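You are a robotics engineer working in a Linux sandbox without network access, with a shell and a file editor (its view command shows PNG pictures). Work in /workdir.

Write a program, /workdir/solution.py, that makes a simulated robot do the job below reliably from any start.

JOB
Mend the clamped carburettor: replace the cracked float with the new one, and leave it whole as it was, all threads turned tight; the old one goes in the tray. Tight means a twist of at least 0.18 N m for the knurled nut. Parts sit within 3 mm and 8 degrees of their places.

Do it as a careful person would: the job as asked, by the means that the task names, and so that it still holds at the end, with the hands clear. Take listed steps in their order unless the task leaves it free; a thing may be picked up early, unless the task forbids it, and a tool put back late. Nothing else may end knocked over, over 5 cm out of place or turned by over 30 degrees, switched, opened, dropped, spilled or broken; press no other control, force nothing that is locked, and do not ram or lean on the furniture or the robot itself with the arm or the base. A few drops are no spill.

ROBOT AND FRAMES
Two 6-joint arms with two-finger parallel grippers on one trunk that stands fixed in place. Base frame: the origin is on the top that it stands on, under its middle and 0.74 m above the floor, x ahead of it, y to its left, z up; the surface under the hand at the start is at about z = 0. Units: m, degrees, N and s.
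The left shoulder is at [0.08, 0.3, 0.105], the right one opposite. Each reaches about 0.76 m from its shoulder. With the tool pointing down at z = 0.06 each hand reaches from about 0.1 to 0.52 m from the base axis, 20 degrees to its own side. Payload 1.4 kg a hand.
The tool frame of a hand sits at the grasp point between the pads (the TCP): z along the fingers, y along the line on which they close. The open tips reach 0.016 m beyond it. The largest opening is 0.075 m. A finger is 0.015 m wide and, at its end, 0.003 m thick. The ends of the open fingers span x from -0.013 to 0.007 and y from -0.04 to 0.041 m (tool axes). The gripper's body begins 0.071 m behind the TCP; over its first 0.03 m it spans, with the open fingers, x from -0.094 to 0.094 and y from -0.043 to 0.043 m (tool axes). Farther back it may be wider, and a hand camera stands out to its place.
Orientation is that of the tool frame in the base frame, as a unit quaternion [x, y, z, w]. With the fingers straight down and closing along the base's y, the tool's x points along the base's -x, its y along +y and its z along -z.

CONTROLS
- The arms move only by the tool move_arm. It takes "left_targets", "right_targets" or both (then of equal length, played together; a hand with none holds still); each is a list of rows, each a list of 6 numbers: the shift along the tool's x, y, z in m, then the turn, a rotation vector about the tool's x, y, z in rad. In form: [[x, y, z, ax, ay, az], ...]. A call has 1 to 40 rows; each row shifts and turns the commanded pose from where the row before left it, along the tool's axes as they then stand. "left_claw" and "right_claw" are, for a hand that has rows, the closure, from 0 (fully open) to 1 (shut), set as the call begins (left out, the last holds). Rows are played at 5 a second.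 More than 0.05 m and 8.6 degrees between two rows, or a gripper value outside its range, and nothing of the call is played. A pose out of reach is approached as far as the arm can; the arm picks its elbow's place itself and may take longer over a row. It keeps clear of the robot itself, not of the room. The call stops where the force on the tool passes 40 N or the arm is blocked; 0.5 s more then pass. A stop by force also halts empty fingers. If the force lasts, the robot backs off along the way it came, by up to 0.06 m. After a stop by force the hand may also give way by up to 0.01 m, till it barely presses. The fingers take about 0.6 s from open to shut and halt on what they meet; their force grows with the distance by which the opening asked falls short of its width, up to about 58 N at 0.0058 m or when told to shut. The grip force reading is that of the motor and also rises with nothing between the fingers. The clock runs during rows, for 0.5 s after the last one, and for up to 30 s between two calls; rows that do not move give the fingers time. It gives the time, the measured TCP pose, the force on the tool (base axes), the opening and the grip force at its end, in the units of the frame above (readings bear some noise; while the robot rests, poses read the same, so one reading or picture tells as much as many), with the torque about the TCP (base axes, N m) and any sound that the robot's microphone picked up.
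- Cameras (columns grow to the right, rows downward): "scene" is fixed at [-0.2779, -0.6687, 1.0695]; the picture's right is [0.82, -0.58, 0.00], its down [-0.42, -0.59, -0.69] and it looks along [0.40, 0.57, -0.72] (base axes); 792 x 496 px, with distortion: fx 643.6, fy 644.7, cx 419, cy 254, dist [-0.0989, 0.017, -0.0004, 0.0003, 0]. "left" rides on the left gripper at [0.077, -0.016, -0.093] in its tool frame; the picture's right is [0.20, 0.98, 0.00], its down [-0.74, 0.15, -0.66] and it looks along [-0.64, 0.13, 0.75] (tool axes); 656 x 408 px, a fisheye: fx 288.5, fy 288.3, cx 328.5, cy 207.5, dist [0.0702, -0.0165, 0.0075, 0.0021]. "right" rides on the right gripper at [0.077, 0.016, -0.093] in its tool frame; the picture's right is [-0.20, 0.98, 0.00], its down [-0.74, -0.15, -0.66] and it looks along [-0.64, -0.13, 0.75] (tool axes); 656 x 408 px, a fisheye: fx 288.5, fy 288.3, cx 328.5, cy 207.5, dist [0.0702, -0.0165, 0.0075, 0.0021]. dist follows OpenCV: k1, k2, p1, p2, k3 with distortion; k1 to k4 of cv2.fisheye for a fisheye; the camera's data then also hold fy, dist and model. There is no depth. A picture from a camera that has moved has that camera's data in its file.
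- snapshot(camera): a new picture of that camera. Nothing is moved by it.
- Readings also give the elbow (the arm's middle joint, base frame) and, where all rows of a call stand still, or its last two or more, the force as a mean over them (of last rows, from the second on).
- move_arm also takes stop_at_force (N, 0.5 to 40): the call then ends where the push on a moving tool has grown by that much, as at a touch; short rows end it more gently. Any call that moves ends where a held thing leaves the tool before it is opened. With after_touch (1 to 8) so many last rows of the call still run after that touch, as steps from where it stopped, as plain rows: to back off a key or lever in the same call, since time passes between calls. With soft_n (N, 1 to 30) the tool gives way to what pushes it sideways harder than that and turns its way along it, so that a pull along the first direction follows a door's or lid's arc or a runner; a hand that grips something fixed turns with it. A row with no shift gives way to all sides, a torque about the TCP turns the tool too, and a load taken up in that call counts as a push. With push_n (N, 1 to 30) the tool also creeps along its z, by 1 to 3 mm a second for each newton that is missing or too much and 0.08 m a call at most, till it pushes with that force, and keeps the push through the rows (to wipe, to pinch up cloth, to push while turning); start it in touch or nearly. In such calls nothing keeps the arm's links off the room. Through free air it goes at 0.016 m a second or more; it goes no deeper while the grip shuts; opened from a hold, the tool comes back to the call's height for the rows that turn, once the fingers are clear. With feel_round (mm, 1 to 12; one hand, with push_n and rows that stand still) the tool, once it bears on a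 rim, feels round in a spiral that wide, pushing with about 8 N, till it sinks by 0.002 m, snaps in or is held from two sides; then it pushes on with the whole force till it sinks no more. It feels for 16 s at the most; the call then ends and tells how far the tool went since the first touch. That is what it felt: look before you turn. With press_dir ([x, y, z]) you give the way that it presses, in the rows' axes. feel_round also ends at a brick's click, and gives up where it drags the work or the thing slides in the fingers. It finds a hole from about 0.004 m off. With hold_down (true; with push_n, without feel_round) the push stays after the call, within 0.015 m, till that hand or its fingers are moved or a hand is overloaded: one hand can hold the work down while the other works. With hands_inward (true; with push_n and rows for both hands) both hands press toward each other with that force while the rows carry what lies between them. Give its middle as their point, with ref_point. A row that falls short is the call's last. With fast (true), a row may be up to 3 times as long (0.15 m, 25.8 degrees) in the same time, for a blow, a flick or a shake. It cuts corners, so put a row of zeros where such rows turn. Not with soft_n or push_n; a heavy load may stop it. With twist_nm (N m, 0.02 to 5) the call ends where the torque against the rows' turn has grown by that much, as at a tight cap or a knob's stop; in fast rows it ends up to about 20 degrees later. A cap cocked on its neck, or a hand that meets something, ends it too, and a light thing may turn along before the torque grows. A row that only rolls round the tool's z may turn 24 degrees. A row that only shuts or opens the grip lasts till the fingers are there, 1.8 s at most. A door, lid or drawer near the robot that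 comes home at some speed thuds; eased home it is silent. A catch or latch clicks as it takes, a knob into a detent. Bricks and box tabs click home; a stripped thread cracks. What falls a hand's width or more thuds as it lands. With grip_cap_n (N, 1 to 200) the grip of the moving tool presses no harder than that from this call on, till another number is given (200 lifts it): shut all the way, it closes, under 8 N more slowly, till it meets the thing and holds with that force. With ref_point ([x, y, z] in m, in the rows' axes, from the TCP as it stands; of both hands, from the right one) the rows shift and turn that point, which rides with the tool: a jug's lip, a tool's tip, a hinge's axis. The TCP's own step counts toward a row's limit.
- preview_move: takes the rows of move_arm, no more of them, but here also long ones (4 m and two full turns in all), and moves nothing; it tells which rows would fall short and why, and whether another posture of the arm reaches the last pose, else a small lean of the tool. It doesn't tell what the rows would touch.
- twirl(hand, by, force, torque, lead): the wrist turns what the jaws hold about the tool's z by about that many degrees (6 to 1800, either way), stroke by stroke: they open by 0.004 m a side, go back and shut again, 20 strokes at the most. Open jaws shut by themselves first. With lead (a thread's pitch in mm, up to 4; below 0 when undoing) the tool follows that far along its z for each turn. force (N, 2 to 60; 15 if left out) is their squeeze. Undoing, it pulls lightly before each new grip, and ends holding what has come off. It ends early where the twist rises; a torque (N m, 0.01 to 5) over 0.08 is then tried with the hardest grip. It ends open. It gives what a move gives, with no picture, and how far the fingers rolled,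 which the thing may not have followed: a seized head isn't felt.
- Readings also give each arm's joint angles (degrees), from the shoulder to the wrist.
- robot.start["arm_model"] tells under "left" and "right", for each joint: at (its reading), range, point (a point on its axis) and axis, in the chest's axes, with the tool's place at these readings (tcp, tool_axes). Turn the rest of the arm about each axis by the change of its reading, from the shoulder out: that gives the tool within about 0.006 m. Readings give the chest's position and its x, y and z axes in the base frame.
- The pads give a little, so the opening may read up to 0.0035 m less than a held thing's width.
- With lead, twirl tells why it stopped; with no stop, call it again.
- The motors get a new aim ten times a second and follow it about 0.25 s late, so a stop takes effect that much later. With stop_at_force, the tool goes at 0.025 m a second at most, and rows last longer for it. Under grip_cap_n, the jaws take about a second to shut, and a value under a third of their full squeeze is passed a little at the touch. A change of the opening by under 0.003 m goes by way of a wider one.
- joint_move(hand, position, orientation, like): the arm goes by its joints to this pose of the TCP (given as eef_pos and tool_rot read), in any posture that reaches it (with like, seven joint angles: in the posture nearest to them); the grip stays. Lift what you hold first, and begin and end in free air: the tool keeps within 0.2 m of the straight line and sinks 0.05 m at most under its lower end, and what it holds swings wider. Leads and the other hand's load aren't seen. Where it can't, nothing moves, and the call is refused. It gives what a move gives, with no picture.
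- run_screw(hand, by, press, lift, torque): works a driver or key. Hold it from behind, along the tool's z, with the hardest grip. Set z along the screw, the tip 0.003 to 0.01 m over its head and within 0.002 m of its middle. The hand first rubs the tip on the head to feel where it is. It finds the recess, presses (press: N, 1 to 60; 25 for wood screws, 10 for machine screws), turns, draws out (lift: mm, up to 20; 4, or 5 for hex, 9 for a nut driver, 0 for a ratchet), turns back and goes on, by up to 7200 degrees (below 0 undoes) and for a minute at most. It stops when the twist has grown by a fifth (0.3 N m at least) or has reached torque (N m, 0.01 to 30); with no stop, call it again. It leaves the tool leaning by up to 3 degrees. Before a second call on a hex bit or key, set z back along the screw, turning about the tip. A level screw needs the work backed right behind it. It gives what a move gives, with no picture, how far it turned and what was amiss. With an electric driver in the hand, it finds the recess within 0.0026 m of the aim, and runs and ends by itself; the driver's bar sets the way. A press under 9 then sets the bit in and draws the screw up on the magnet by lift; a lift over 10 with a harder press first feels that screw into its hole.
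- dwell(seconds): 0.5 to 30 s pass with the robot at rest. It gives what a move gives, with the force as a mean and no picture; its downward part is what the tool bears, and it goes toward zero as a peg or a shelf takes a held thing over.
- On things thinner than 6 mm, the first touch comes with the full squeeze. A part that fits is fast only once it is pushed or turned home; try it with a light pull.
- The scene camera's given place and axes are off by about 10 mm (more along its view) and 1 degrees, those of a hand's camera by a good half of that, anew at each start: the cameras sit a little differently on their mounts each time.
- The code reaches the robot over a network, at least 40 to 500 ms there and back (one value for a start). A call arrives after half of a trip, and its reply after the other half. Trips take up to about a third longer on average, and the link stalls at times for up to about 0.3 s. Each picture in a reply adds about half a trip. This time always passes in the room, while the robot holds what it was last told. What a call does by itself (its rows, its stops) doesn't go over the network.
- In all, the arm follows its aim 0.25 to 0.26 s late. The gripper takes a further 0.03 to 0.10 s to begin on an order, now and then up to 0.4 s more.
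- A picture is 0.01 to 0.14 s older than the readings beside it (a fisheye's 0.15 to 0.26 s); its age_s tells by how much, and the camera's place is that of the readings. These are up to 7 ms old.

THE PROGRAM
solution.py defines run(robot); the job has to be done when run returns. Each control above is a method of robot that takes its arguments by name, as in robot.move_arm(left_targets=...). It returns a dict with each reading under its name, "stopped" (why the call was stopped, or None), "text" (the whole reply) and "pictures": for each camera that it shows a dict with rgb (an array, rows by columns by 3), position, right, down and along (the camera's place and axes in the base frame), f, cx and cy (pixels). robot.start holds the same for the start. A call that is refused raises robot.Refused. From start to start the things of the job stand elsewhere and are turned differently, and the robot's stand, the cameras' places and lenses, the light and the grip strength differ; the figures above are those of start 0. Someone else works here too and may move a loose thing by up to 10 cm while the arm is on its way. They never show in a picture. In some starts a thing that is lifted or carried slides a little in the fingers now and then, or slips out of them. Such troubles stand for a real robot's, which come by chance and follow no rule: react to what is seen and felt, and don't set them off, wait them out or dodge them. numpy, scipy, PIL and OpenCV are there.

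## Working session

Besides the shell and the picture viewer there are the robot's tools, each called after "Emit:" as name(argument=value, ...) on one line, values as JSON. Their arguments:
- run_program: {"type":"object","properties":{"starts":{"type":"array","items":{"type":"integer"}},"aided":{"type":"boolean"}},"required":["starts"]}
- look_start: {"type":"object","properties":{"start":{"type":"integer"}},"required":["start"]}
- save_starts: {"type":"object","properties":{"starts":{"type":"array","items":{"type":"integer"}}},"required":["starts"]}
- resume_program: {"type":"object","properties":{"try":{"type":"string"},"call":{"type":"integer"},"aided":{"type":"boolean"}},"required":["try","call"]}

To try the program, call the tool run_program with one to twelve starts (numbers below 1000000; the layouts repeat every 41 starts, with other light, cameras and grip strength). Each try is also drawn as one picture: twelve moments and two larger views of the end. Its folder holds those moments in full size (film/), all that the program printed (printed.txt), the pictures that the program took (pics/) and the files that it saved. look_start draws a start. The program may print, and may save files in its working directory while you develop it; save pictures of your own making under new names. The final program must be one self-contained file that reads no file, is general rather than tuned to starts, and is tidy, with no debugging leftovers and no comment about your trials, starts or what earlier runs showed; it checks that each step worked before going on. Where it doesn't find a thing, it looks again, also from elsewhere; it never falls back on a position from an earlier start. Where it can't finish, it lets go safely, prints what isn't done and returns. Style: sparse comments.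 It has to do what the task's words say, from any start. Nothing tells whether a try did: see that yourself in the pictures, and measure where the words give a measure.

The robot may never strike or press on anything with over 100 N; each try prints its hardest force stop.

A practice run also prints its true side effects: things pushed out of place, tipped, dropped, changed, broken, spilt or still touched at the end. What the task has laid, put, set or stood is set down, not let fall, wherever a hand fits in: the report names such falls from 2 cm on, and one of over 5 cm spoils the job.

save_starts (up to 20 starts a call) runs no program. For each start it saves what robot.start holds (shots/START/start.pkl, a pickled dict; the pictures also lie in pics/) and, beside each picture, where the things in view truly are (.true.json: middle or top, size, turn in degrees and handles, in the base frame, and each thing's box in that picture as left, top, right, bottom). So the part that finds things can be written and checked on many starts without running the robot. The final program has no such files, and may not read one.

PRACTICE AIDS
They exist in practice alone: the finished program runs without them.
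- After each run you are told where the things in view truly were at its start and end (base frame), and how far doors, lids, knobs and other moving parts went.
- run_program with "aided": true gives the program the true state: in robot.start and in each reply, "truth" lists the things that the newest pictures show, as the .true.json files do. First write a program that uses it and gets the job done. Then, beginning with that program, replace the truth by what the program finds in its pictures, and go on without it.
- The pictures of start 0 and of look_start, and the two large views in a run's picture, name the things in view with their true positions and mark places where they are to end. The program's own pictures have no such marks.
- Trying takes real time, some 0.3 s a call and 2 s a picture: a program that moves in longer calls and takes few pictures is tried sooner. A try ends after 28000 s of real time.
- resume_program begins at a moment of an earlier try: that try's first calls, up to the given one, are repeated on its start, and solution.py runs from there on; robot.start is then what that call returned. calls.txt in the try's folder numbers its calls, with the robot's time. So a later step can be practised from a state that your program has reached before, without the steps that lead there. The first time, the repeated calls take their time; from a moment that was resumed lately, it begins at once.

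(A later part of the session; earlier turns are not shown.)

```bash
cd /workdir && ls runs/038_start92 | head && ls runs/038_start92/pics | wc -l && cut -c1-220 runs/038_start92/calls.txt | sed -n 1,12p; cat dev/harness.py; cat dev/build.sh; ls dev
```

```text
calls.txt
film
film.png
pics
printed.txt
solution.py
152
1 0.9 s preview_move
2 3.8 s move_arm
3 3.9 s preview_move
4 7.0 s move_arm
5 7.1 s snapshot
6 7.9 s preview_move
7 12.8 s move_arm
8 12.9 s snapshot
9 15.1 s preview_move
10 20.0 s move_arm
11 20.1 s preview_move
12 24.1 s move_arm
"""Development wrapper: logging, checkpoints."""
import sys, pickle, glob, os, time, traceback
sys.path.insert(0,'/workdir/dev')
import numpy as np
np.set_printoptions(precision=2,suppress=True,linewidth=170)
import built as B
KNOWN=('every row','time_s','left_','right_','left joints','right joints','taken','stops so far','chest','stopped','text','pictures','truth')
QUIET=False
class Proxy:
    slips=[]; near=9
    def __init__(s,robot,n=0):
        s.robot,s.start,s.Refused,s.n,s.t,s.truth,s.log=robot,robot.start,robot.Refused,n,robot.start.get('time_s',0),robot.start.get('truth'),[]
    def __getattr__(s,name):
        f=getattr(s.robot,name)
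        def call(**kw):
            arm=s.slips and name=='move_arm' and [a for a in s.job.arms if a.load and a.side+'_targets' in kw and B.dist(a.tool[:3,3],s.job.carb[:3,3])<s.near]
            if arm:
                arm=arm[0]; key=arm.side+'_targets'; rows=kw[key]; k=s.slips[0]; m=len(rows) if s.near>1 else min(len(rows),12); s.slips[0]-=m
                if k<m:
                    slips,s.slips=s.slips[1:],[]
                    if k: call(**{**kw,key:rows[:k]})
                    call(**{key:rows[k:k+3],arm.side+'_claw':1-(arm.width+.012)/.075})
                    r=call(**{key:[[0]*6],arm.side+'_claw':1}); s.slips=slips
                    B.dbg('#### INJECT',arm.load.name,np.array(r[arm.side+'_eef_pos'])*1000,'carb',s.job.carb[:2,3]*1000,'width',r[arm.side+'_width'])
                    return dict(r,stopped='injected')
            r=f(**kw); s.n+=1; s.t=r.get('time_s',s.t)
            if r.get('pictures'):
                s.picture=list(r['pictures'].values())[0]; s.truth=r.get('truth')
                if kw.get('camera')=='scene': s.log.append(dict(kind='scene',n=s.n,picture=s.picture,truth=s.truth))
            s.reply=r
            odd={k:v for k,v in r.items() if not k.startswith(KNOWN)}
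            if odd or r.get('stopped'): B.dbg('REPLY',name,r.get('stopped'),odd,'widths',r.get('left_width'),r.get('right_width'))
            return r
        return call
def setup(proxy,state):
    out=open('dbg.txt','w',buffering=1)
    def dbg(*a): print('[%d %.0f]'%(proxy.n,proxy.t),*[round(float(x),3) if isinstance(x,(float,np.floating)) else x for x in a],file=out)
    def say(*a):
        dbg('>>>',*a)
        if not QUIET or 'again' not in str(a[0]): print('[%d]'%proxy.n,*a)
    B.print=say
    def dbg_view(arm,view):
        job=state['job']; fr=sys._getframe(2)
        proxy.log.append(dict(kind='hand',n=proxy.n,caller=fr.f_code.co_name,caller2=fr.f_back.f_code.co_name,picture=proxy.picture,truth=proxy.truth,side=arm.side,tool=arm.tool,camera=arm.camera,width=arm.width,q=arm.q,offsets=arm.offsets,
            load=arm.load and arm.load.name,grip=arm.grip,carb=job.carb,leaflet=job.leaflet,mounted=[p.name for p in job.mounted],part=getattr(fr.f_locals.get('part'),'name',None),duds={p.name:list(p.duds) for p in job.parts},around=fr.f_locals.get('around'),half=fr.f_locals.get('half'),fallen={p.name:(p.fallen,None) for p in job.parts},tray=job.tray,places={p.name:p.place for p in job.parts}))
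        if proxy.truth: dbg('  truth',' '.join('%s%s%s'%(t['name'].split()[0][:5],np.round(np.array(t['centre'][:2]+t['foot_top_z'][:1])*1000).astype(int).tolist(),'T%d'%t['tilt'] if t['tilt']>1 else '') for t in proxy.truth if t['name'] in ('knurled nut','float cup','cracked float','new float','tray')))
    def dbg_follow(arm,Q,led,ok):
        state.setdefault('follows',[]).append(dict(n=proxy.n,side=arm.side,Q=np.array(Q),led=np.array(led),q=arm.q,ok=ok,force=arm.force,load=arm.load and arm.load.name))
    def dbg_held(job,arm):
        tr={t['name']:t for t in proxy.truth or []}
        t=arm.load and tr.get({'nut':'knurled nut','cup':'float cup'}.get(arm.load.name,arm.load.name))
        if t and 'clamped carburettor' in tr:
            want=np.r_[np.array(t['centre'][:2])-tr['clamped carburettor']['centre'][:2],t['foot_top_z'][0]]
            err=B.apply(arm.carried,B.UP*arm.load.height/2)-B.UP*arm.load.height/2-job.carb[:3,3]-want
            dbg('  HELD ERR',arm.load.name,'tool axes',err@arm.tool[:3,:3]*1000)
    B.dbg,B.dbg_view,B.dbg_follow,B.dbg_held=dbg,dbg_view,dbg_follow,dbg_held
def save(job,proxy,k):
    job.robot=None
    for a in job.arms: a.robot=None
    pickle.dump((job,proxy.n,k),open(f'ck{k}.pkl','wb'))
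    job.robot=proxy
    for a in job.arms: a.robot=proxy
    B.dbg('== checkpoint',k)
def run(robot,ck=None,extra=None,stop=99,inject=0,seed=0,gap=330,near=9,skip=()):
    state={}; proxy=Proxy(robot); setup(proxy,state); t0=time.time()
    try:
        if ck:
            job,proxy.n,first=pickle.load(open(glob.glob(f'/workdir/runs/{ck[0]}*/ck{ck[1]}.pkl')[0],'rb')); job.robot=proxy; job.__dict__.setdefault('leaflet_score',.6)
            for a in job.arms: a.robot=proxy; a.__dict__.setdefault('dropped',None)
            for p,f in zip(job.parts,B.make_parts()): f.place=p.place; f.lift=getattr(p,'lift',0.); f.fallen=getattr(p,'fallen',False); f.axis=getattr(p,'axis',None); f.duds=getattr(p,'duds',[]); p.__dict__.update(f.__dict__)
        else: job,first=B.Job(proxy),0
        state['job']=proxy.job=job
        proxy.near=near
        if inject and not any(s in os.getcwd() for s in skip): proxy.slips=list(np.random.default_rng(seed+int(robot.start['pictures']['scene']['rgb'].sum())).integers(5,gap,inject))
        for k in range(first,min(stop,len(B.STEPS))):
            B.dbg('=====',B.STEPS[k][0],'real %.0f'%(time.time()-t0)); B.attempt(job,B.STEPS[k][1]); save(job,proxy,k+1)
        if extra: extra(job,proxy)
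        B.print('FINISHED')
    except (B.GiveUp,B.Setback) as e: B.print('GAVE UP',e)
    except Exception: B.print(traceback.format_exc())
    finally:
        for e in proxy.log: e['picture']=dict(e['picture'],rgb=B.cv2.imencode('.png',np.ascontiguousarray(e['picture']['rgb']))[1])
        pickle.dump(proxy.log,open('log.pkl','wb')); pickle.dump(state.get('follows'),open('follows.pkl','wb')); print('real',time.time()-t0,'robot',proxy.t)
NAME={'nut':'knurled nut','cup':'float cup'}
def drops(count,seed=0,names=('nut','cup','nut','cup','new float')):
    "drop parts from a tilted hand at random places, and get them back"
    def test(job,proxy):
        rng=np.random.default_rng(seed+int(proxy.start['pictures']['scene']['rgb'].sum())); P={p.name:p for p in job.parts}; left=list(names)
        def tr(part):
            t=[t for t in proxy.truth or [] if t['name']==NAME.get(part.name,part.name)]
            return t and (np.round(np.array(t[0]['centre'])*1000).astype(int).tolist(),t[0]['tilt'])
        for k in range(count):
            if not left: return
            part=P[left[rng.integers(len(left))]]; n0=t0=None
            try:
                arm=B.attempt(job,lambda job:job.obtain(part,job.arms))
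                while True:
                    b=-np.sign(arm.chain.base[1])*rng.uniform(-55,80)*B.DEG; xy=arm.chain.base+rng.uniform(.16,.32)*B.pointing(b)[:2]
                    yaw=b+rng.uniform(-1.3,1.3); T=B.down(xy,.15,yaw,rng.choice([-1,1])*rng.uniform(20,50)*B.DEG)
                    if xy[0]<.27 and job.headroom(arm,T)>.03 and arm.lean(T)<.02 and job.gaps(np.array([[*xy,0.]]),[*job.arms,'carburettor']).min()>.03 and B.dist(xy,job.carb[:2,3])>.05: break
                try:
                    job.travel(arm,T); arm.load=None; part.lose(xy)
                    arm.play([B.rolled(arm.command,.3)],opening=.075)
                except B.Setback as e: B.dbg('real trouble',e)
                n0,t0=proxy.n,proxy.t; B.dbg('#### DROP',part.name,xy*1000)
                i0=len(proxy.log)
                arm=B.attempt(job,lambda job:job.obtain(part,job.carb_arms()[:1]))
                job.travel(arm,B.shifted(arm.tool,B.UP*(.15-arm.tool[2,3]))); arm.look(); t=tr(part)
                res='OK' if t and (t[1]<15 or part.reversible and t[1]>165) else 'WRONG %s'%(t,)
                B.attempt(job,lambda job:job.park(job.obtain(part,job.arms),[arm]))
            except (B.GiveUp,B.Setback) as e:
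                res='FAIL %s'%e; left=[n for n in left if n!=part.name]; part.place=None
                for a in job.arms:
                    if a.load: a.release()
            first=[t for e in proxy.log[i0:] for t in e['truth'] or [] if t['name']==NAME.get(part.name,part.name)] if n0 else []
            B.dbg('#### RESULT',part.name,first and (np.round(np.array(first[0]['centre'])*1000).astype(int).tolist(),first[0]['tilt']),'calls',n0,proxy.n,'secs',t0 and round(proxy.t-t0),res)
    return test
def flips(names=('nut','cup')):
    "turn parts upside down by the program's own tipping, and let it right them again"
    def test(job,proxy):
        P={p.name:p for p in job.parts}
        for name in names:
            part=P[name]; n0,t0=proxy.n,proxy.t; B.dbg('#### FLIP',name)
            try:
                arm=B.attempt(job,lambda job:job.obtain(part,job.arms))
                arm.grip=arm.grip@B.pose(B.rot([0,np.pi,0]),B.UP*part.height); part.fallen=True
                arm=B.attempt(job,lambda job:job.obtain(part,job.carb_arms()[:1]))
                job.travel(arm,B.shifted(arm.tool,B.UP*(.15-arm.tool[2,3]))); arm.look()
                res=[t['tilt'] for t in proxy.truth or [] if t['name']==NAME.get(name,name)]
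                B.attempt(job,lambda job:job.park(job.obtain(part,job.arms),[arm]))
            except (B.GiveUp,B.Setback) as e: res='FAIL %s'%e
            B.dbg('#### RESULT',name,'calls',n0,proxy.n,'secs',round(proxy.t-t0),res)
    return test
#!/bin/bash
# build.sh 'args of harness.run' : development solution.py
cd /workdir; cat src/[a-z]_*.py > dev/built.py
printf 'import sys\nsys.path.insert(0, "/workdir/dev")\nimport harness\n%s\ndef run(robot):\n    harness.run(robot%s)\n' "$2" "$1" > solution.py
python -c "import ast;ast.parse(open('dev/built.py').read())"
__pycache__
a1.py
an2.py
an3.py
build.sh
built.py
core.py
dev1.py
dims.py
e2.py
e3.py
e4.py
ed.py
fallback1.py
final.sh
fing.pkl
fing2.pkl
fingers.py
fingers2.py
harness.py
kin0.py
lint.py
m1.py
mkset.py
mont.py
shapes0.py
solution_v34.py
src_v18
src_v22
src_v25
src_v26
src_v30
src_v31
src_v32
src_v33
src_v34
st.py
state.pkl
state2.pkl
sum.sh
t1.py
t10.py
t11.py
t12.py
t13.py
t14.py
t15.py
t16.py
t17.py
t18.py
t19.py
t2.py
t20.py
t21.py
t22.py
t23.py
t24.py
t25.py
t26.py
t27.py
t28.py
t29.py
t3.py
t30.py
t31.py
t32.py
t33.py
t34.py
t35.py
t36.py
t37.py
t38.py
t39.py
t4.py
t40.py
t41.py
t42.py
t43.py
t44.py
t45.py
t46.py
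t47.py
t48.py
t5.py
t50.py
t51.py
t6.py
t7.py
t8.py
t9.py
tr.sh
vis0.py
x1.py
x2.py
x3.py
x4.py
```

View /workdir/runs/038_start92/film.png

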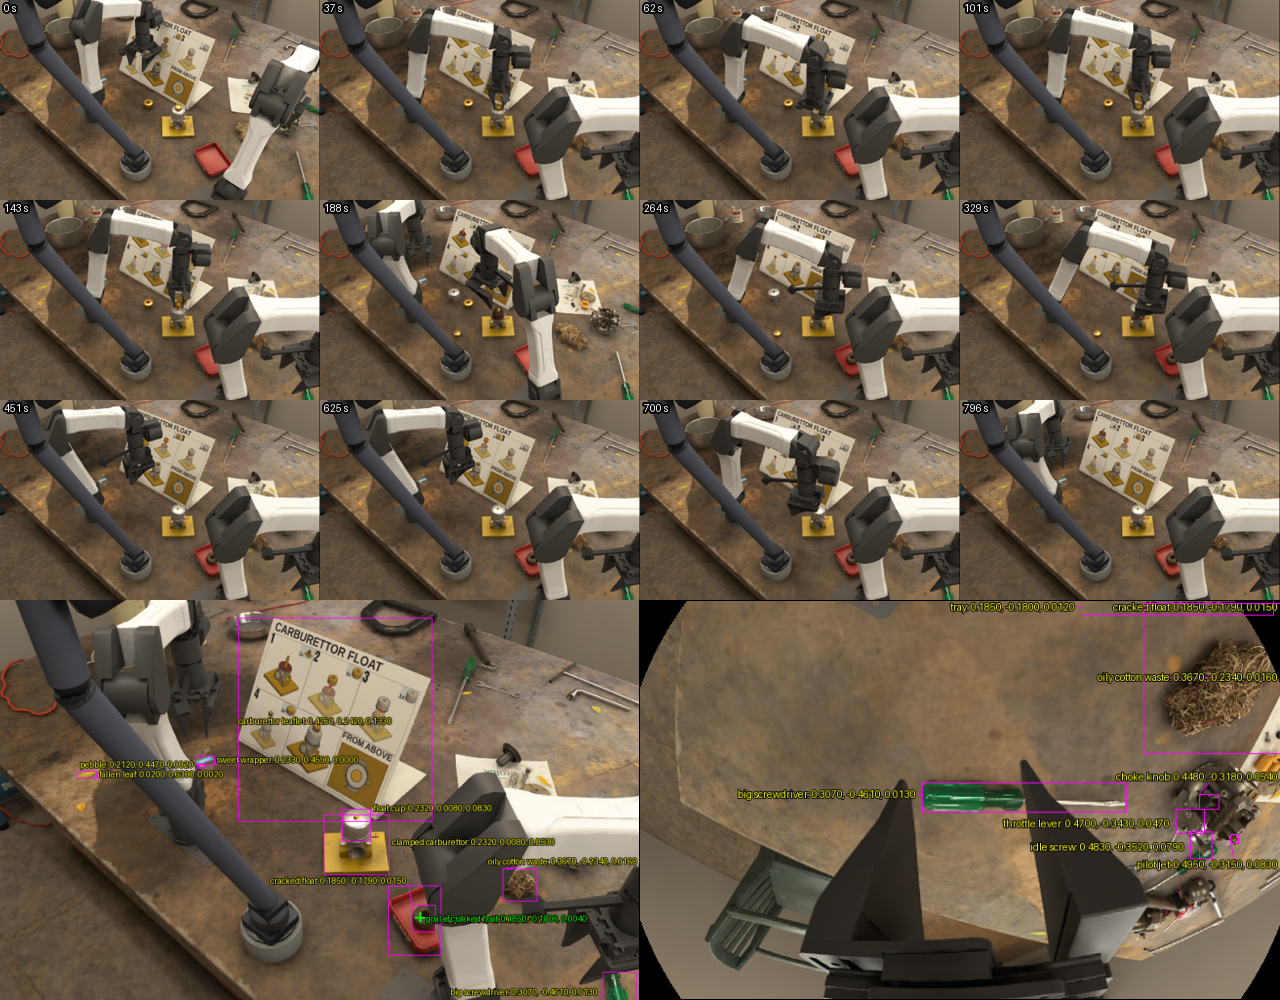

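View /workdir/runs/038_start97/film.png

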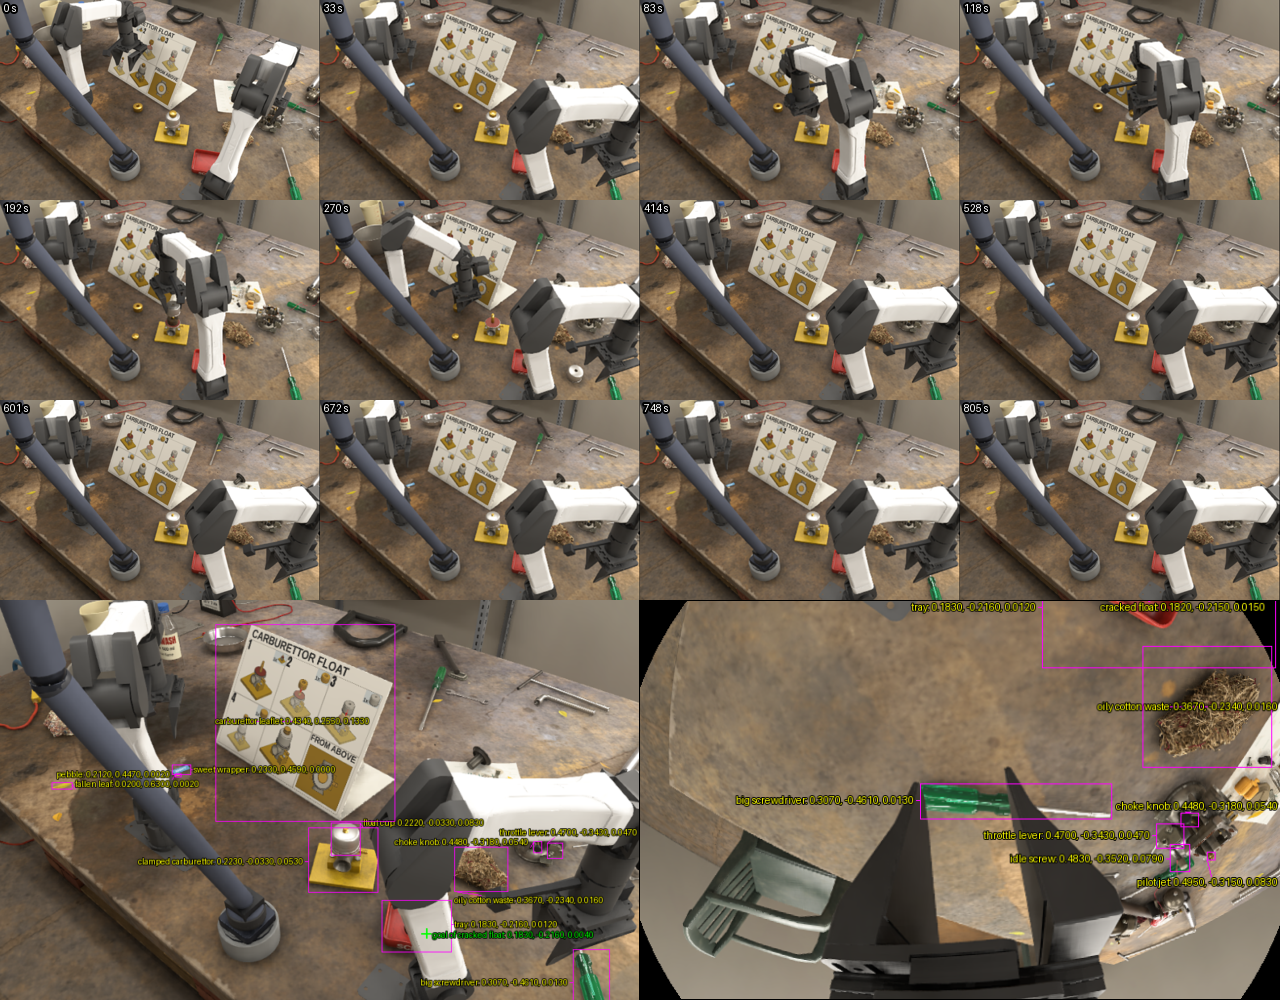

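```bash
cd /workdir && cat dev/t13.py; cat dev/sum.sh; ls runs/038_start92/pics/*.png | xargs -n1 basename | tr '\n' ' '; echo; echo; ls runs/038_start97/pics/*.png | xargs -n1 basename | tr '\n' ' '; echo; cat runs/038_start92/printed.txt; awk '{printf "%s:%s:%s ", $1,$2,substr($4,1,4)}' runs/038_start92/calls.txt
```

```text
from core import *
import sys
# t13.py run:call ... -> montage of raw pictures
ims=[]
for a in sys.argv[1:]:
    run,n=a.split(':'); L=[e for e in load(run+'*' if False else run) if e['run'].endswith(run.split('_')[1]) and e['n']==int(n)]
    v=view_of(L[0]); im=draw(v,[],1); im=cv2.resize(im,(656,408)); cv2.putText(im,a,(5,20),0,.6,(0,0,255),2); ims.append(im)
while len(ims)%2: ims.append(ims[0]*0)
cv2.imwrite('/tmp/m.png',np.vstack([np.hstack(ims[i:i+2]) for i in range(0,len(ims),2)]))
#!/bin/bash
# sum.sh run_start [from call] [lines]
grep -E '>>>|INJECT|plan|truth|REPLY|gauge|grasp|shut|park|lower|pull|entry|seat|circled|nut down' /workdir/runs/$1/dbg.txt | awk -v n=${2:-0} '{c=substr($1,2)+0} c>=n' | sed 's/tray\[[^]]*\]//; s/; the commanded pose is now the measured one//' | awk '/truth/{k=$0; sub(/^[^]]*\]/,"",k); if(k==last) next; last=k} {print}' | head -${3:-40} | cut -c1-170
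000_left.png 000_right.png 000_scene.png 006_scene.png 010_right.png 016_left.png 020_left.png 054_left.png 090_left.png 093_left.png 100_left.png 106_left.png 109_left.png 119_right.png 130_right.png 134_right.png 144_right.png 148_right.png 153_right.png 159_left.png 163_left.png 171_left.png 182_left.png 185_left.png 189_left.png 197_left.png 199_left.png 208_left.png 210_left.png 218_left.png 220_left.png 228_left.png 230_left.png 239_left.png 241_left.png 250_left.png 252_left.png 263_left.png 266_left.png 270_left.png 283_left.png 286_scene.png 289_left.png 292_left.png 296_left.png 299_left.png 304_right.png 308_right.png 311_right.png 316_left.png 320_left.png 323_left.png 328_right.png 332_right.png 335_right.png 340_left.png 344_left.png 349_right.png 353_right.png 358_left.png 361_left.png 365_left.png 368_left.png 373_right.png 376_right.png 380_right.png 385_left.png 388_left.png 391_left.png 397_right.png 400_right.png 403_right.png 409_left.png 412_left.png 417_right.png 421_right.png 

000_left.png 000_right.png 000_scene.png 006_scene.png 010_right.png 016_left.png 024_right.png 089_right.png 092_right.png 100_right.png 106_right.png 109_right.png 116_right.png 122_right.png 126_right.png 129_right.png 135_right.png 141_left.png 144_left.png 148_left.png 156_left.png 166_left.png 172_right.png 176_right.png 184_right.png 186_right.png 194_right.png 198_right.png 202_right.png 215_right.png 218_scene.png 221_left.png 227_right.png 230_scene.png 233_left.png 239_right.png 242_scene.png 245_left.png 251_right.png 254_scene.png 257_left.png 263_right.png 266_scene.png 269_left.png 274_right.png 278_scene.png 281_left.png 286_right.png 290_scene.png 293_left.png 298_right.png 302_scene.png 305_left.png 310_right.png 314_scene.png 317_left.png 322_right.png 326_scene.png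 329_left.png 338_right.png 342_scene.png 345_left.png 350_right.png 353_scene.png 356_left.png 
Trying again: the fingers missed the nut.
Trying again: the cracked float slipped from the fingers.
Trying again: the cup does not go down over the stud.
Trying again: the cup does not go down over the stud.
Trying again: the cup does not go down over the stud.
Trying again: the cup does not go down over the stud.
Trying again: the cup does not go down over the stud.
Trying again: the nut slipped from the fingers.
Stopped: the nut is nowhere to be seen. Not done: screw the nut tight; check the work.
1:0.9:prev 2:3.8:move 3:3.9:prev 4:7.0:move 5:7.1:snap 6:7.9:prev 7:12.8:move 8:12.9:snap 9:15.1:prev 10:20.0:move 11:20.1:prev 12:24.1:move 13:24.1:snap 14:24.4:prev 15:29.8:move 16:29.9:snap 17:32.8:move 18:34.2:move 19:37.1:move 20:40.5:move 21:42.1:move 22:43.8:move 23:46.8:move 24:50.1:move 25:51.9:move 26:53.4:move 27:56.4:move 28:59.8:move 29:61.5:move 30:63.3:move 31:66.3:move 32:69.6:move 33:71.2:move 34:72.9:move 35:75.9:move 36:79.2:move 37:81.0:move 38:82.0:move 39:82.9:move 40:83.0:prev 41:84.5:move 42:84.6:snap 43:87.0:move 44:88.3:move 45:91.3:move 46:94.7:move 47:96.2:move 48:97.8:move 49:100.7:move 50:104.1:move 51:105.9:move 52:107.4:move 53:110.4:move 54:113.7:move 55:115.3:move 56:117.0:move 57:120.0:move 58:123.4:move 59:125.1:move 60:126.7:move 61:129.7:move 62:131.4:move 63:135.0:move 64:136.5:move 65:138.1:move 66:141.0:move 67:142.8:move 68:144.3:move 69:144.4:snap 70:144.8:prev 71:149.8:move 72:149.8:snap 73:154.4:move 74:155.1:move 75:156.1:move 76:156.2:prev 77:159.6:move 78:159.6:snap 79:162.1:move 80:163.5:move 81:164.8:move 82:168.0:move 83:168.0:snap 84:168.5:prev 85:171.4:move 86:171.5:snap 87:175.7:move 88:176.4:move 89:177.4:move 90:177.5:prev 91:181.9:move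 92:182.0:prev 93:187.8:move 94:187.8:snap 95:190.2:move 96:191.5:move 97:193.1:move 98:195.7:move 99:196.8:move 100:198.4:move 101:199.2:join 102:199.3:prev 103:201.4:move 104:201.5:snap 105:202.6:prev 106:202.6:prev 107:204.2:move 108:204.3:snap 109:205.4:prev 110:207.4:move 111:208.7:move 112:210.3:move 113:211.8:move 114:215.4:move 115:215.5:prev 116:219.5:move 117:219.5:snap 118:220.1:prev 119:222.0:move 120:222.1:snap 121:225.8:move 122:226.6:move 123:227.6:move 124:229.7:move 125:229.8:snap 126:230.5:prev 127:236.8:move 128:236.9:prev 129:241.1:move 130:241.2:snap 131:241.7:prev 132:241.8:prev 133:244.1:move 134:244.2:snap 135:244.7:prev 136:246.4:move 137:247.8:move 138:249.4:move 139:249.4:prev 140:253.0:move 141:253.1:snap 142:255.2:move 143:257.4:move 144:259.5:move 145:261.5:move 146:264.2:move 147:265.0:move 148:266.0:move 149:266.0:prev 150:268.0:move 151:268.1:snap 152:268.4:prev 153:271.4:move 154:271.5:snap 155:272.1:prev 156:272.2:prev 157:274.4:move 158:274.4:snap 159:274.9:prev 160:277.3:move 161:278.7:move 162:280.0:move 163:280.3:prev 164:284.6:move 165:284.7:snap 166:286.7:move 167:286.7:snap 168:288.9:move 169:291.0:move 170:293.2:move 171:295.4:move 172:301.6:move 173:301.7:prev 174:303.7:move 175:303.7:snap 176:305.9:move 177:306.0:snap 178:308.2:move 179:310.2:move 180:312.6:move 181:318.8:move 182:318.9:prev 183:320.8:move 184:320.9:snap 185:323.1:move 186:323.1:snap 187:325.3:move 188:327.2:move 189:329.4:move 190:335.6:move 191:335.7:prev 192:337.7:move 193:337.7:snap 194:339.8:move 195:339.8:snap 196:342.1:move 197:344.2:move 198:346.4:move 199:348.4:move 200:354.6:move 201:354.6:prev 202:356.8:move 203:356.9:snap 204:358.8:move 205:358.9:snap 206:361.1:move 207:363.3:move 208:365.4:move 209:367.4:move 210:373.6:move 211:373.7:prev 212:375.8:move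 213:375.9:snap 214:378.0:move 215:378.0:snap 216:380.0:move 217:382.4:move 218:384.9:move 219:386.8:move 220:388.2:move 221:389.0:move 222:389.9:move 223:390.0:prev 224:392.0:move 225:392.1:snap 226:392.4:prev 227:394.5:move 228:394.6:snap 229:395.4:prev 230:395.5:prev 231:397.9:move 232:397.9:snap 233:398.6:prev 234:400.4:move 235:401.8:move 236:403.3:move 237:403.4:prev 238:408.8:move 239:410.0:move 240:411.2:move 241:411.9:join 242:412.0:prev 243:415.8:move 244:415.9:snap 245:421.1:prev 246:426.1:move 247:426.1:snap 248:427.2:prev 249:432.2:move 250:432.3:snap 251:439.2:prev 252:443.4:move 253:443.4:snap 254:447.6:prev 255:450.6:move 256:450.7:snap 257:456.9:prev 258:459.9:move 259:459.9:snap 260:464.6:prev 261:469.9:move 262:470.0:prev 263:471.9:move 264:472.0:snap 265:475.9:prev 266:478.9:move 267:478.9:snap 268:482.7:prev 269:485.6:move 270:485.7:snap 271:489.9:prev 272:495.0:move 273:495.1:prev 274:497.2:move 275:497.3:snap 276:502.5:prev 277:505.5:move 278:505.6:snap 279:511.4:prev 280:514.3:move 281:514.4:snap 282:520.7:prev 283:526.0:move 284:526.1:prev 285:528.4:move 286:528.4:snap 287:531.8:prev 288:534.8:move 289:534.9:snap 290:540.4:prev 291:543.3:move 292:543.4:snap 293:549.3:prev 294:554.6:move 295:554.7:prev 296:557.0:move 297:557.1:snap 298:560.7:prev 299:568.1:move 300:568.1:snap 301:572.2:prev 302:578.7:move 303:578.8:prev 304:581.0:move 305:581.0:snap 306:584.6:prev 307:592.0:move 308:592.0:snap 309:595.6:prev 310:602.0:move 311:602.1:prev 312:607.0:move 313:607.1:snap 314:613.6:prev 315:617.8:move 316:617.8:snap 317:622.0:prev 318:624.9:move 319:625.0:snap 320:631.9:prev 321:634.9:move 322:634.9:snap 323:640.1:prev 324:645.5:move 325:645.5:prev 326:647.5:move 327:647.6:snap 328:651.4:prev 329:654.4:move 330:654.4:snap 331:658.0:prev 332:660.9:move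 333:661.0:snap 334:665.1:prev 335:670.5:move 336:670.6:prev 337:672.7:move 338:672.8:snap 339:677.8:prev 340:680.8:move 341:680.9:snap 342:688.5:prev 343:691.5:move 344:691.5:snap 345:699.9:prev 346:705.3:move 347:705.4:prev 348:707.5:move 349:707.6:snap 350:712.3:prev 351:715.3:move 352:715.3:snap 353:725.3:prev 354:728.3:move 355:728.3:snap 356:737.3:prev 357:742.7:move 358:742.8:prev 359:745.1:move 360:745.2:snap 361:750.6:prev 362:758.0:move 363:758.1:snap 364:763.7:prev 365:770.2:move 366:770.3:prev 367:772.5:move 368:772.5:snap 369:777.0:prev 370:784.4:move 371:784.5:snap 372:789.1:prev 373:795.5:move 
```

```bash
cd /workdir && cat > dev/mp.py <<'E'
import sys,cv2,numpy as np,glob
# mp.py run pic... -> /tmp/m.png
d=glob.glob('/workdir/runs/'+sys.argv[1])[0]; ims=[]
for a in sys.argv[2:]:
    im=cv2.resize(cv2.imread(glob.glob(f'{d}/pics/{int(a):03d}_*.png')[0]),(656,408)); cv2.putText(im,a,(5,20),0,.6,(0,0,255),2); ims.append(im)
while len(ims)%2: ims.append(ims[0]*0)
cv2.imwrite('/tmp/m.png',np.vstack([np.hstack(ims[i:i+2]) for i in range(0,len(ims),2)]))
E
python dev/mp.py 038_start92 189 197 199 210 266 270 283 286 && cp /tmp/m.png /tmp/m1.png; python dev/mp.py 038_start97 198 202 215 218 221 227 && cp /tmp/m.png /tmp/m2.png; awk '$1>150 && $1<200{printf "%s:%s:%s ", $1,$2,substr($4,1,4)}' runs/038_start97/calls.txt
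```

```text
151:327.8:move 152:330.3:move 153:332.0:move 154:333.0:move 155:334.2:move 156:334.6:prev 157:336.8:move 158:337.1:snap 159:337.8:prev 160:340.3:move 161:340.6:snap 162:341.7:prev 163:342.0:prev 164:344.8:move 165:345.1:snap 166:346.2:prev 167:348.4:move 168:350.3:move 169:352.3:move 170:352.6:prev 171:356.1:move 172:357.3:move 173:358.8:move 174:359.8:join 175:360.1:prev 176:362.2:move 177:362.5:snap 178:369.3:prev 179:375.1:move 180:375.4:snap 181:377.0:prev 182:382.6:move 183:382.9:snap 184:391.9:prev 185:397.6:move 186:397.9:prev 187:404.4:move 188:404.6:snap 189:407.2:prev 190:413.6:move 191:413.9:snap 192:415.3:prev 193:422.0:move 194:422.3:snap 195:428.8:prev 196:435.5:move 197:435.9:prev 198:442.6:move 199:442.8:snap 
```

View /tmp/m1.png

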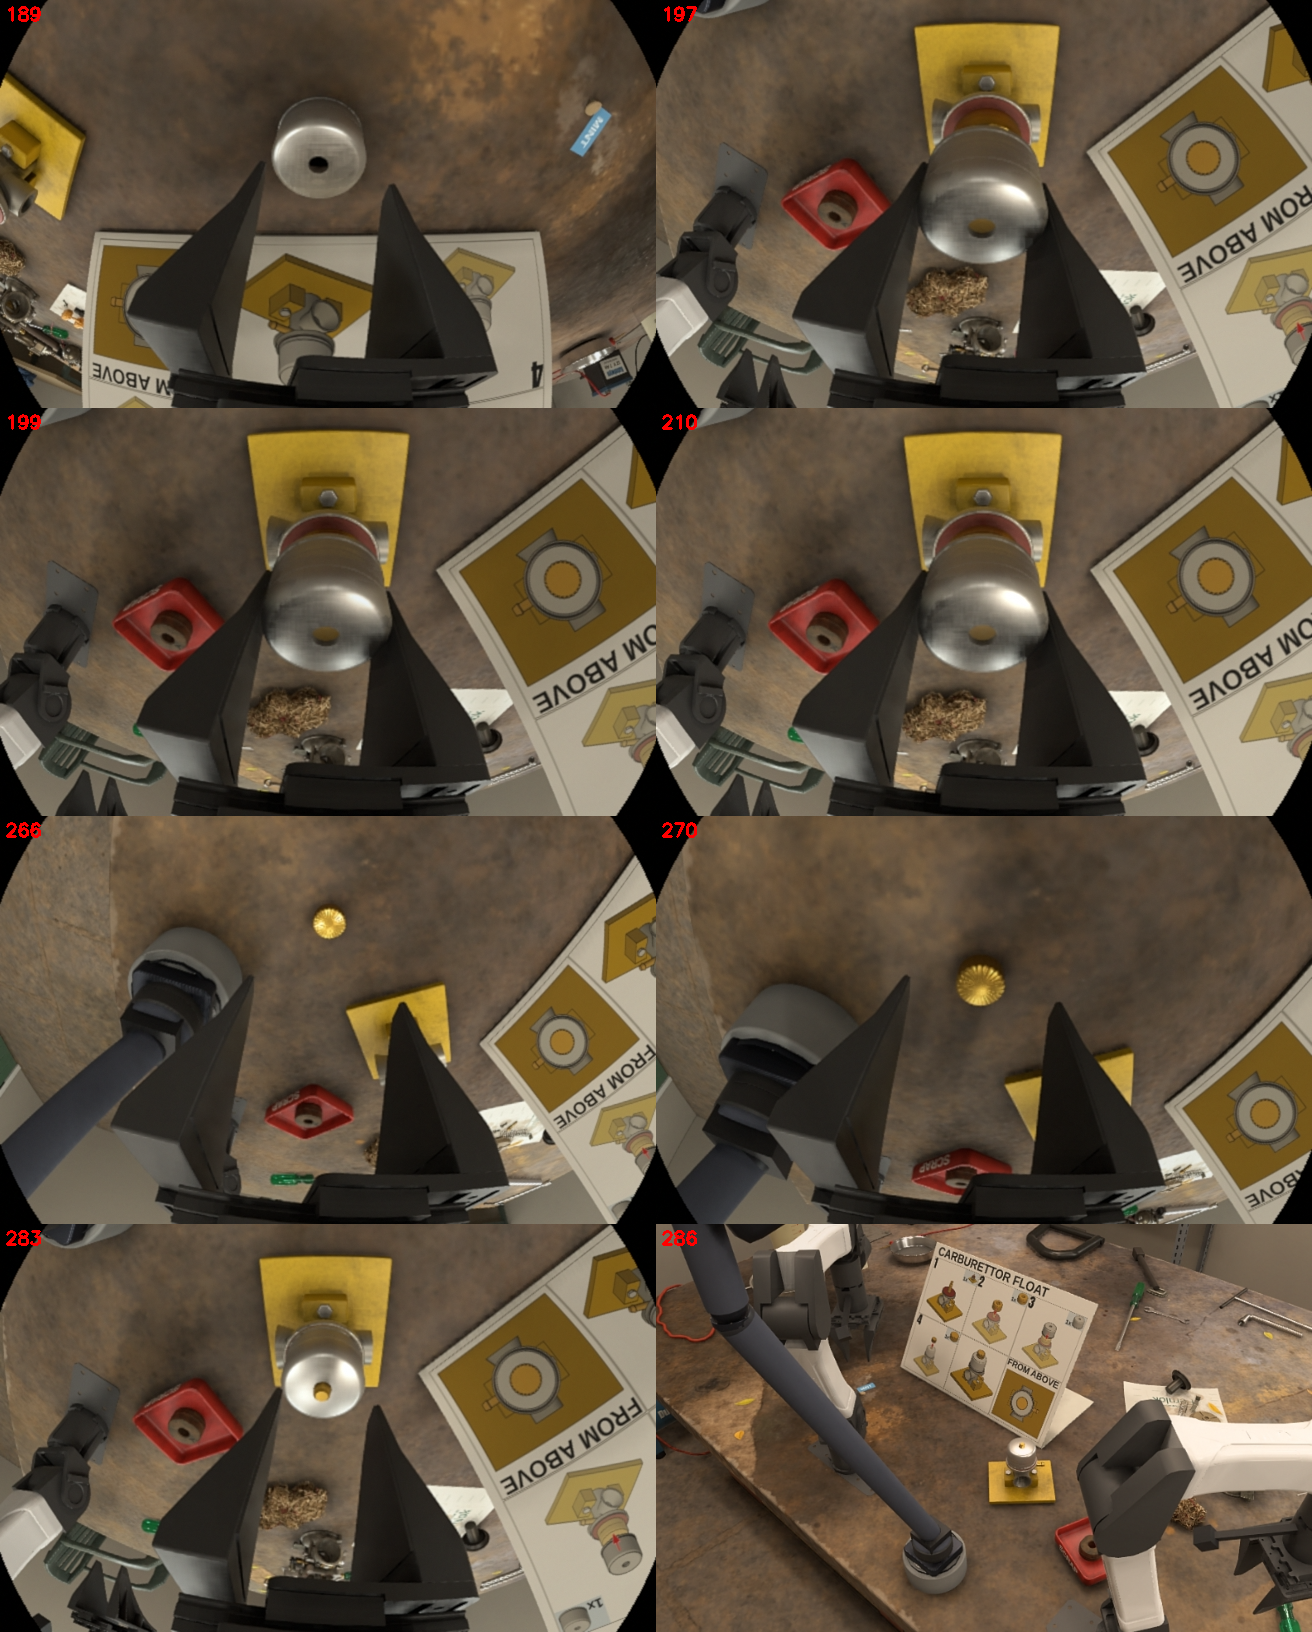

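View /tmp/m2.png

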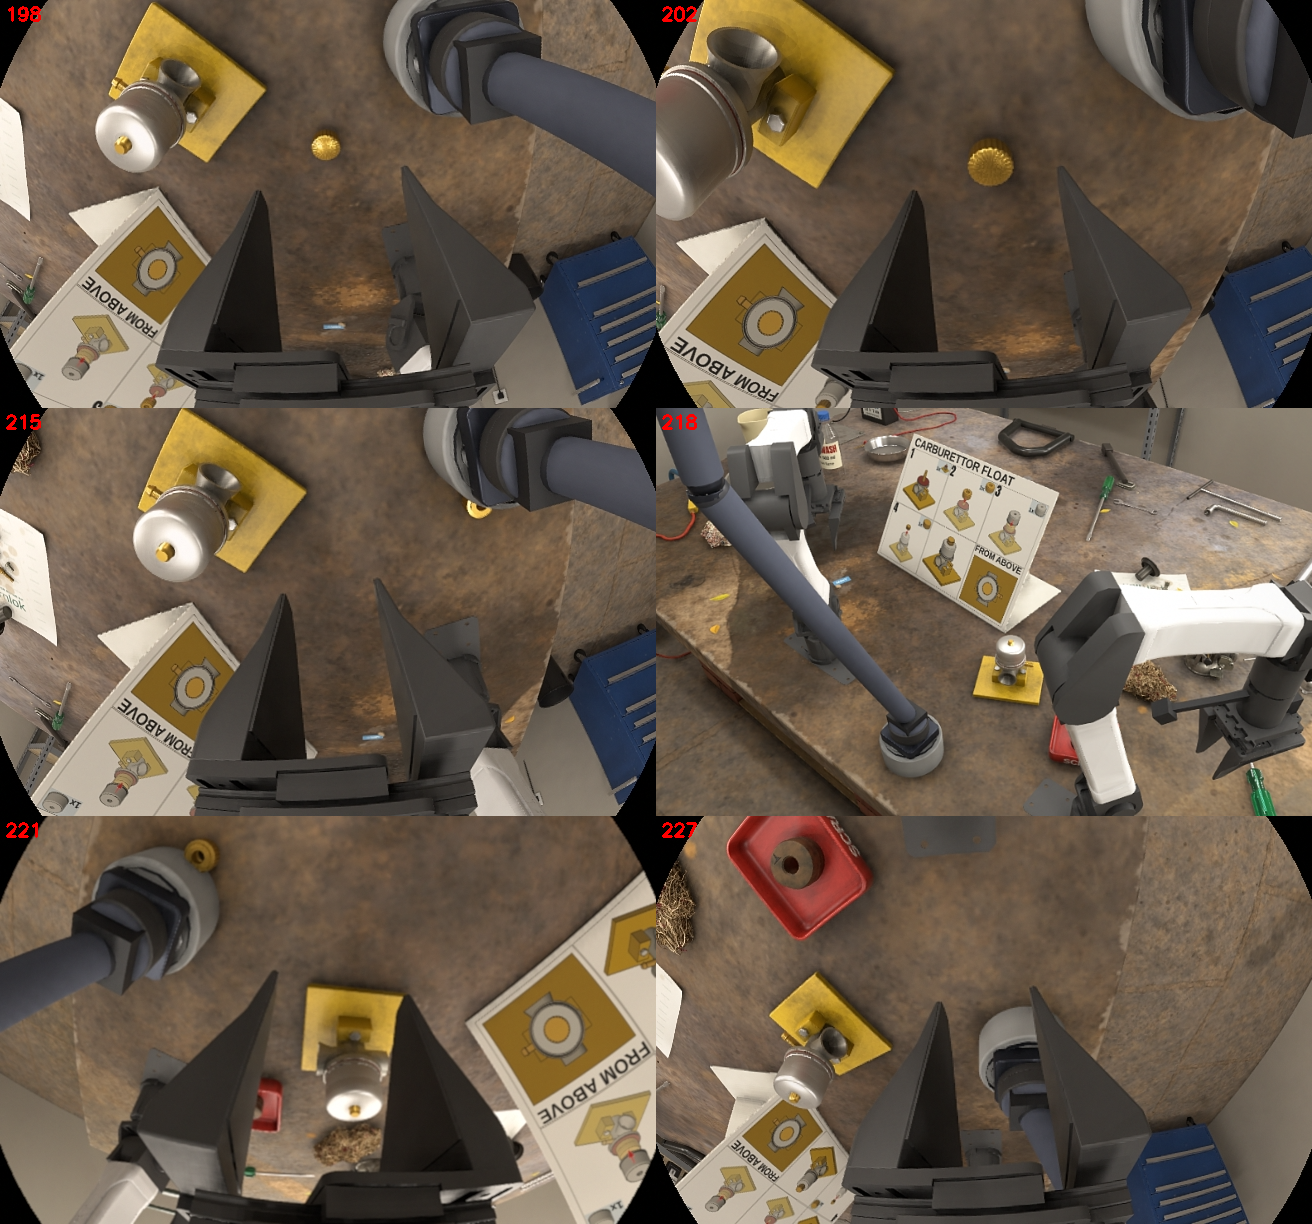

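```bash
cd /workdir && dev/build.sh '' '' && cat solution.py && grep -n "dbg" src/g_job.py src/h_job.py src/e_arm.py | cut -c1-200
```

```text
import sys
sys.path.insert(0, "/workdir/dev")
import harness

def run(robot):
    harness.run(robot)
src/g_job.py:68:        dbg('grasp', part.name, 'miss', (arm.tool - goal)[:3, 3] * 1000, arm.force)
src/g_job.py:80:        dbg('near', part.name, 'miss', (arm.tool - near)[:3, 3] * 1000)
src/g_job.py:132:            dbg('plan', part.name, heading(goal) / DEG, leaning(-goal[:3, 2], heading(goal)) / -DEG, where[:3, 2])
src/g_job.py:156:            dbg('lower', depth, 'height', height * 1000, arm.force)
src/g_job.py:163:            dbg('settled', (arm.tool[2, 3] - goal[2, 3]) * 1000, arm.force, arm.width)
src/g_job.py:177:        dbg('regrip', part.name, lean / DEG, seen is not None and ((part.centre(seen) - part.centre(where)) * 1000, seen[:3, 2] @ where[:3, 2]), (arm.tool - path[-1])[:3, 3] * 1000, a
src/g_job.py:197:            dbg('park', part.name, xy, 'pitch', arm.pitch / DEG)
src/g_job.py:244:            dbg('align', miss * 1000, (arm.carried[2, 3] - z) * 1000)
src/g_job.py:267:        dbg('entry', (arm.carried[:3, 3] - [*xy, 0]) * 1000, arm.force)
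src/g_job.py:270:            dbg('circled', (arm.carried[:3, 3] - [*xy, 0]) * 1000, arm.force)
src/g_job.py:273:        dbg('seat', (arm.carried[:3, 3] - [*xy, 0]) * 1000, arm.force)
src/h_job.py:34:            dbg('pinch at', (centred - arm.tool)[:3, 3] @ arm.tool[:3, :3] * 1000)
src/h_job.py:37:                dbg('pinch now', (centred - arm.tool)[:3, 3] @ arm.tool[:3, :3] * 1000)
src/h_job.py:42:            dbg('stroke', way, 'lift', nut.lift * 1000, 'sag', sag * 1000, arm.force, arm.torque, (arm.tool - self.carb)[:2, 3] * 1000)
src/h_job.py:55:        dbg('pull', (arm.tool[2, 3] - z) * 1000, arm.force)
src/h_job.py:79:        dbg('nut down', (arm.carried[:3, 3] - [*xy, 0]) * 1000, arm.force)
src/h_job.py:106:            dbg('tighten', turned / DEG, twist, idle, (arm.chain.solve(arm.command, arm.q, limited=False) - arm.q)[5] / DEG)
src/e_arm.py:117:        dbg('camera', self.side, fit.support, difference(nominal, fit.T) * 1000)
src/e_arm.py:133:        dbg_view(self, view)
src/e_arm.py:191:        dbg_follow(self, Q, led, free and whole)
src/e_arm.py:223:        dbg('shut', part.name, self.width)
```

Emit:
run_program(starts=[92,97], aided=true)

```text
start 92: the program ran to its end; ended at 468 s after 259 calls; force stops 0; side effects: none; picture: runs/039_start92/film.png
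truly, at the start (base frame, m): clamped carburettor middle [0.232, 0.008, 0.053], turned -48.0 degrees; new float middle [0.246, 0.175, 0.011], turned -38.0 degrees; float cup middle [0.232, 0.008, 0.083], turned -48.0 degrees; knurled nut middle [0.232, 0.008, 0.107], turned -48.0 degrees; scrap top [0.185, -0.18, 0.004], turned -115.0 degrees; choke knob middle [0.448, -0.318, 0.054], slid to 0.0 (shut 0.0, open 0.013); pilot jet middle [0.495, -0.315, 0.083], turned -70.0 degrees; idle screw middle [0.483, -0.352, 0.079], turned to 180.0 degrees (shut 0.0, open 540.0); throttle lever middle [0.47, -0.343, 0.047], turned to -0.0 degrees (shut 0.0, open 75.0); stripped carburettor middle [0.493, -0.308, 0.046], turned -70.0 degrees; oily cotton waste middle [0.367, -0.234, 0.016]; carburettor leaflet middle [0.426, 0.242, 0.133], turned -91.0 degrees; bowl screw middle [0.51, -0.189, 0.003], turned 72.0 degrees; bowl screw middle [0.56, -0.237, 0.003], turned 9.0 degrees; twin float middle [0.554, -0.201, 0.009], turned -67.0 degrees; pebble middle [0.212, 0.447, 0.002], turned -40.0 degrees
truly, at the end (base frame, m): clamped carburettor middle [0.232, 0.008, 0.053], turned -48.0 degrees; float cup middle [0.232, 0.008, 0.083], turned -68.0 degrees; knurled nut middle [0.232, 0.008, 0.107], turned -52.0 degrees; cracked float middle [0.185, -0.18, 0.015], turned -35.0 degrees; scrap top [0.185, -0.18, 0.004], turned -115.0 degrees; pebble middle [0.212, 0.447, 0.002], turned -40.0 degrees; sweet wrapper middle [0.233, 0.459, 0.0], its own corners [[0.211, 0.456, 0.0], [0.249, 0.445, 0.0], [0.255, 0.462, 0.0], [0.216, 0.474, 0.0]], 100% lying open; big screwdriver middle [0.307, -0.461, 0.013], turned 33.0 degrees; tray middle [0.185, -0.18, 0.012], turned -115.0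 degrees; carburettor leaflet middle [0.426, 0.242, 0.133], turned -91.0 degrees; oily cotton waste middle [0.367, -0.234, 0.016]; choke knob middle [0.448, -0.318, 0.054], slid to 0.0 (shut 0.0, open 0.013); fallen leaf middle [0.02, 0.63, 0.002], turned 153.0 degrees; throttle lever middle [0.47, -0.343, 0.047], turned to -0.0 degrees (shut 0.0, open 75.0); idle screw middle [0.483, -0.352, 0.079], turned to 180.0 degrees (shut 0.0, open 540.0); pilot jet middle [0.495, -0.315, 0.083], turned -70.0 degrees
truly, parts that move: choke knob slides from 0 (shut) to 13 (open) mm: 0 at the start, 0 to 0 on the way, 0 at the end; idle screw turns from 0 (shut) to 540 (open) degrees: 180 at the start, 180 to 180 on the way, 180 at the end; throttle lever turns from 0 (shut) to 75 (open) degrees: -0 at the start, -0 to -0 on the way, -0 at the end
[227] Trying again: the fingers missed the nut.
[254] The nut took a twist of 0.35 N m.
[259] FINISHED
real 406.4732360839844 robot 467.6

start 97: the program ran to its end; ended at 649 s after 301 calls; force stops 0; side effects: none; picture: runs/039_start97/film.png
truly, at the start (base frame, m): clamped carburettor middle [0.223, -0.033, 0.053], turned -62.0 degrees; new float middle [0.244, 0.164, 0.011], turned 21.0 degrees; float cup middle [0.223, -0.033, 0.083], turned -62.0 degrees; knurled nut middle [0.223, -0.033, 0.107], turned -62.0 degrees; scrap top [0.183, -0.216, 0.004], turned -65.0 degrees; choke knob middle [0.448, -0.318, 0.054], slid to 0.0 (shut 0.0, open 0.013); pilot jet middle [0.495, -0.315, 0.083], turned -70.0 degrees; idle screw middle [0.483, -0.352, 0.079], turned to 180.0 degrees (shut 0.0, open 540.0); throttle lever middle [0.47, -0.343, 0.047], turned to -0.0 degrees (shut 0.0, open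 75.0); stripped carburettor middle [0.493, -0.308, 0.046], turned -70.0 degrees; oily cotton waste middle [0.367, -0.234, 0.016]; carburettor leaflet middle [0.434, 0.255, 0.133], turned -95.0 degrees; bowl screw middle [0.51, -0.189, 0.003], turned 72.0 degrees; bowl screw middle [0.56, -0.237, 0.003], turned 9.0 degrees; twin float middle [0.554, -0.201, 0.009], turned -67.0 degrees; plunger nut middle [0.528, -0.164, 0.006], turned -125.0 degrees
truly, at the end (base frame, m): clamped carburettor middle [0.222, -0.033, 0.053], turned -62.0 degrees; new float middle [0.223, -0.032, 0.077], turned -97.0 degrees; float cup middle [0.222, -0.033, 0.083], turned -5.0 degrees; knurled nut middle [0.222, -0.033, 0.107], turned 159.0 degrees; cracked float middle [0.185, -0.219, 0.015], turned -149.0 degrees; scrap top [0.183, -0.216, 0.004], turned -65.0 degrees; pebble middle [0.212, 0.447, 0.002], turned -40.0 degrees; sweet wrapper middle [0.233, 0.459, 0.0], its own corners [[0.211, 0.456, 0.0], [0.249, 0.445, 0.0], [0.255, 0.462, 0.0], [0.216, 0.474, 0.0]], 100% lying open; big screwdriver middle [0.307, -0.461, 0.013], turned 33.0 degrees; tray middle [0.183, -0.216, 0.012], turned -65.0 degrees; oily cotton waste middle [0.367, -0.234, 0.016]; carburettor leaflet middle [0.434, 0.255, 0.133], turned -95.0 degrees; fallen leaf middle [0.02, 0.63, 0.002], turned 153.0 degrees; choke knob middle [0.448, -0.318, 0.054], slid to 0.0 (shut 0.0, open 0.013); throttle lever middle [0.47, -0.343, 0.047], turned to -0.0 degrees (shut 0.0, open 75.0); idle screw middle [0.483, -0.352, 0.079], turned to 180.0 degrees (shut 0.0, open 540.0)
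truly, parts that move: choke knob slides from 0 (shut) to 13 (open) mm: 0 at the start, 0 to 0 on the way, 0 at the end; idle screw turns from 0 (shut) to 540 (open) degrees: 180 at the start, 180 to 180 on the way, 180 at the end; throttle lever turns from 0 (shut) to 75 (open) degrees: -0 at the start, -0 to -0 on the way, -0 at the end
[171] Trying again: the nut slipped from the fingers.
[296] The nut took a twist of 0.34 N m.
[301] FINISHED
real 517.7462348937988 robot 648.5
```

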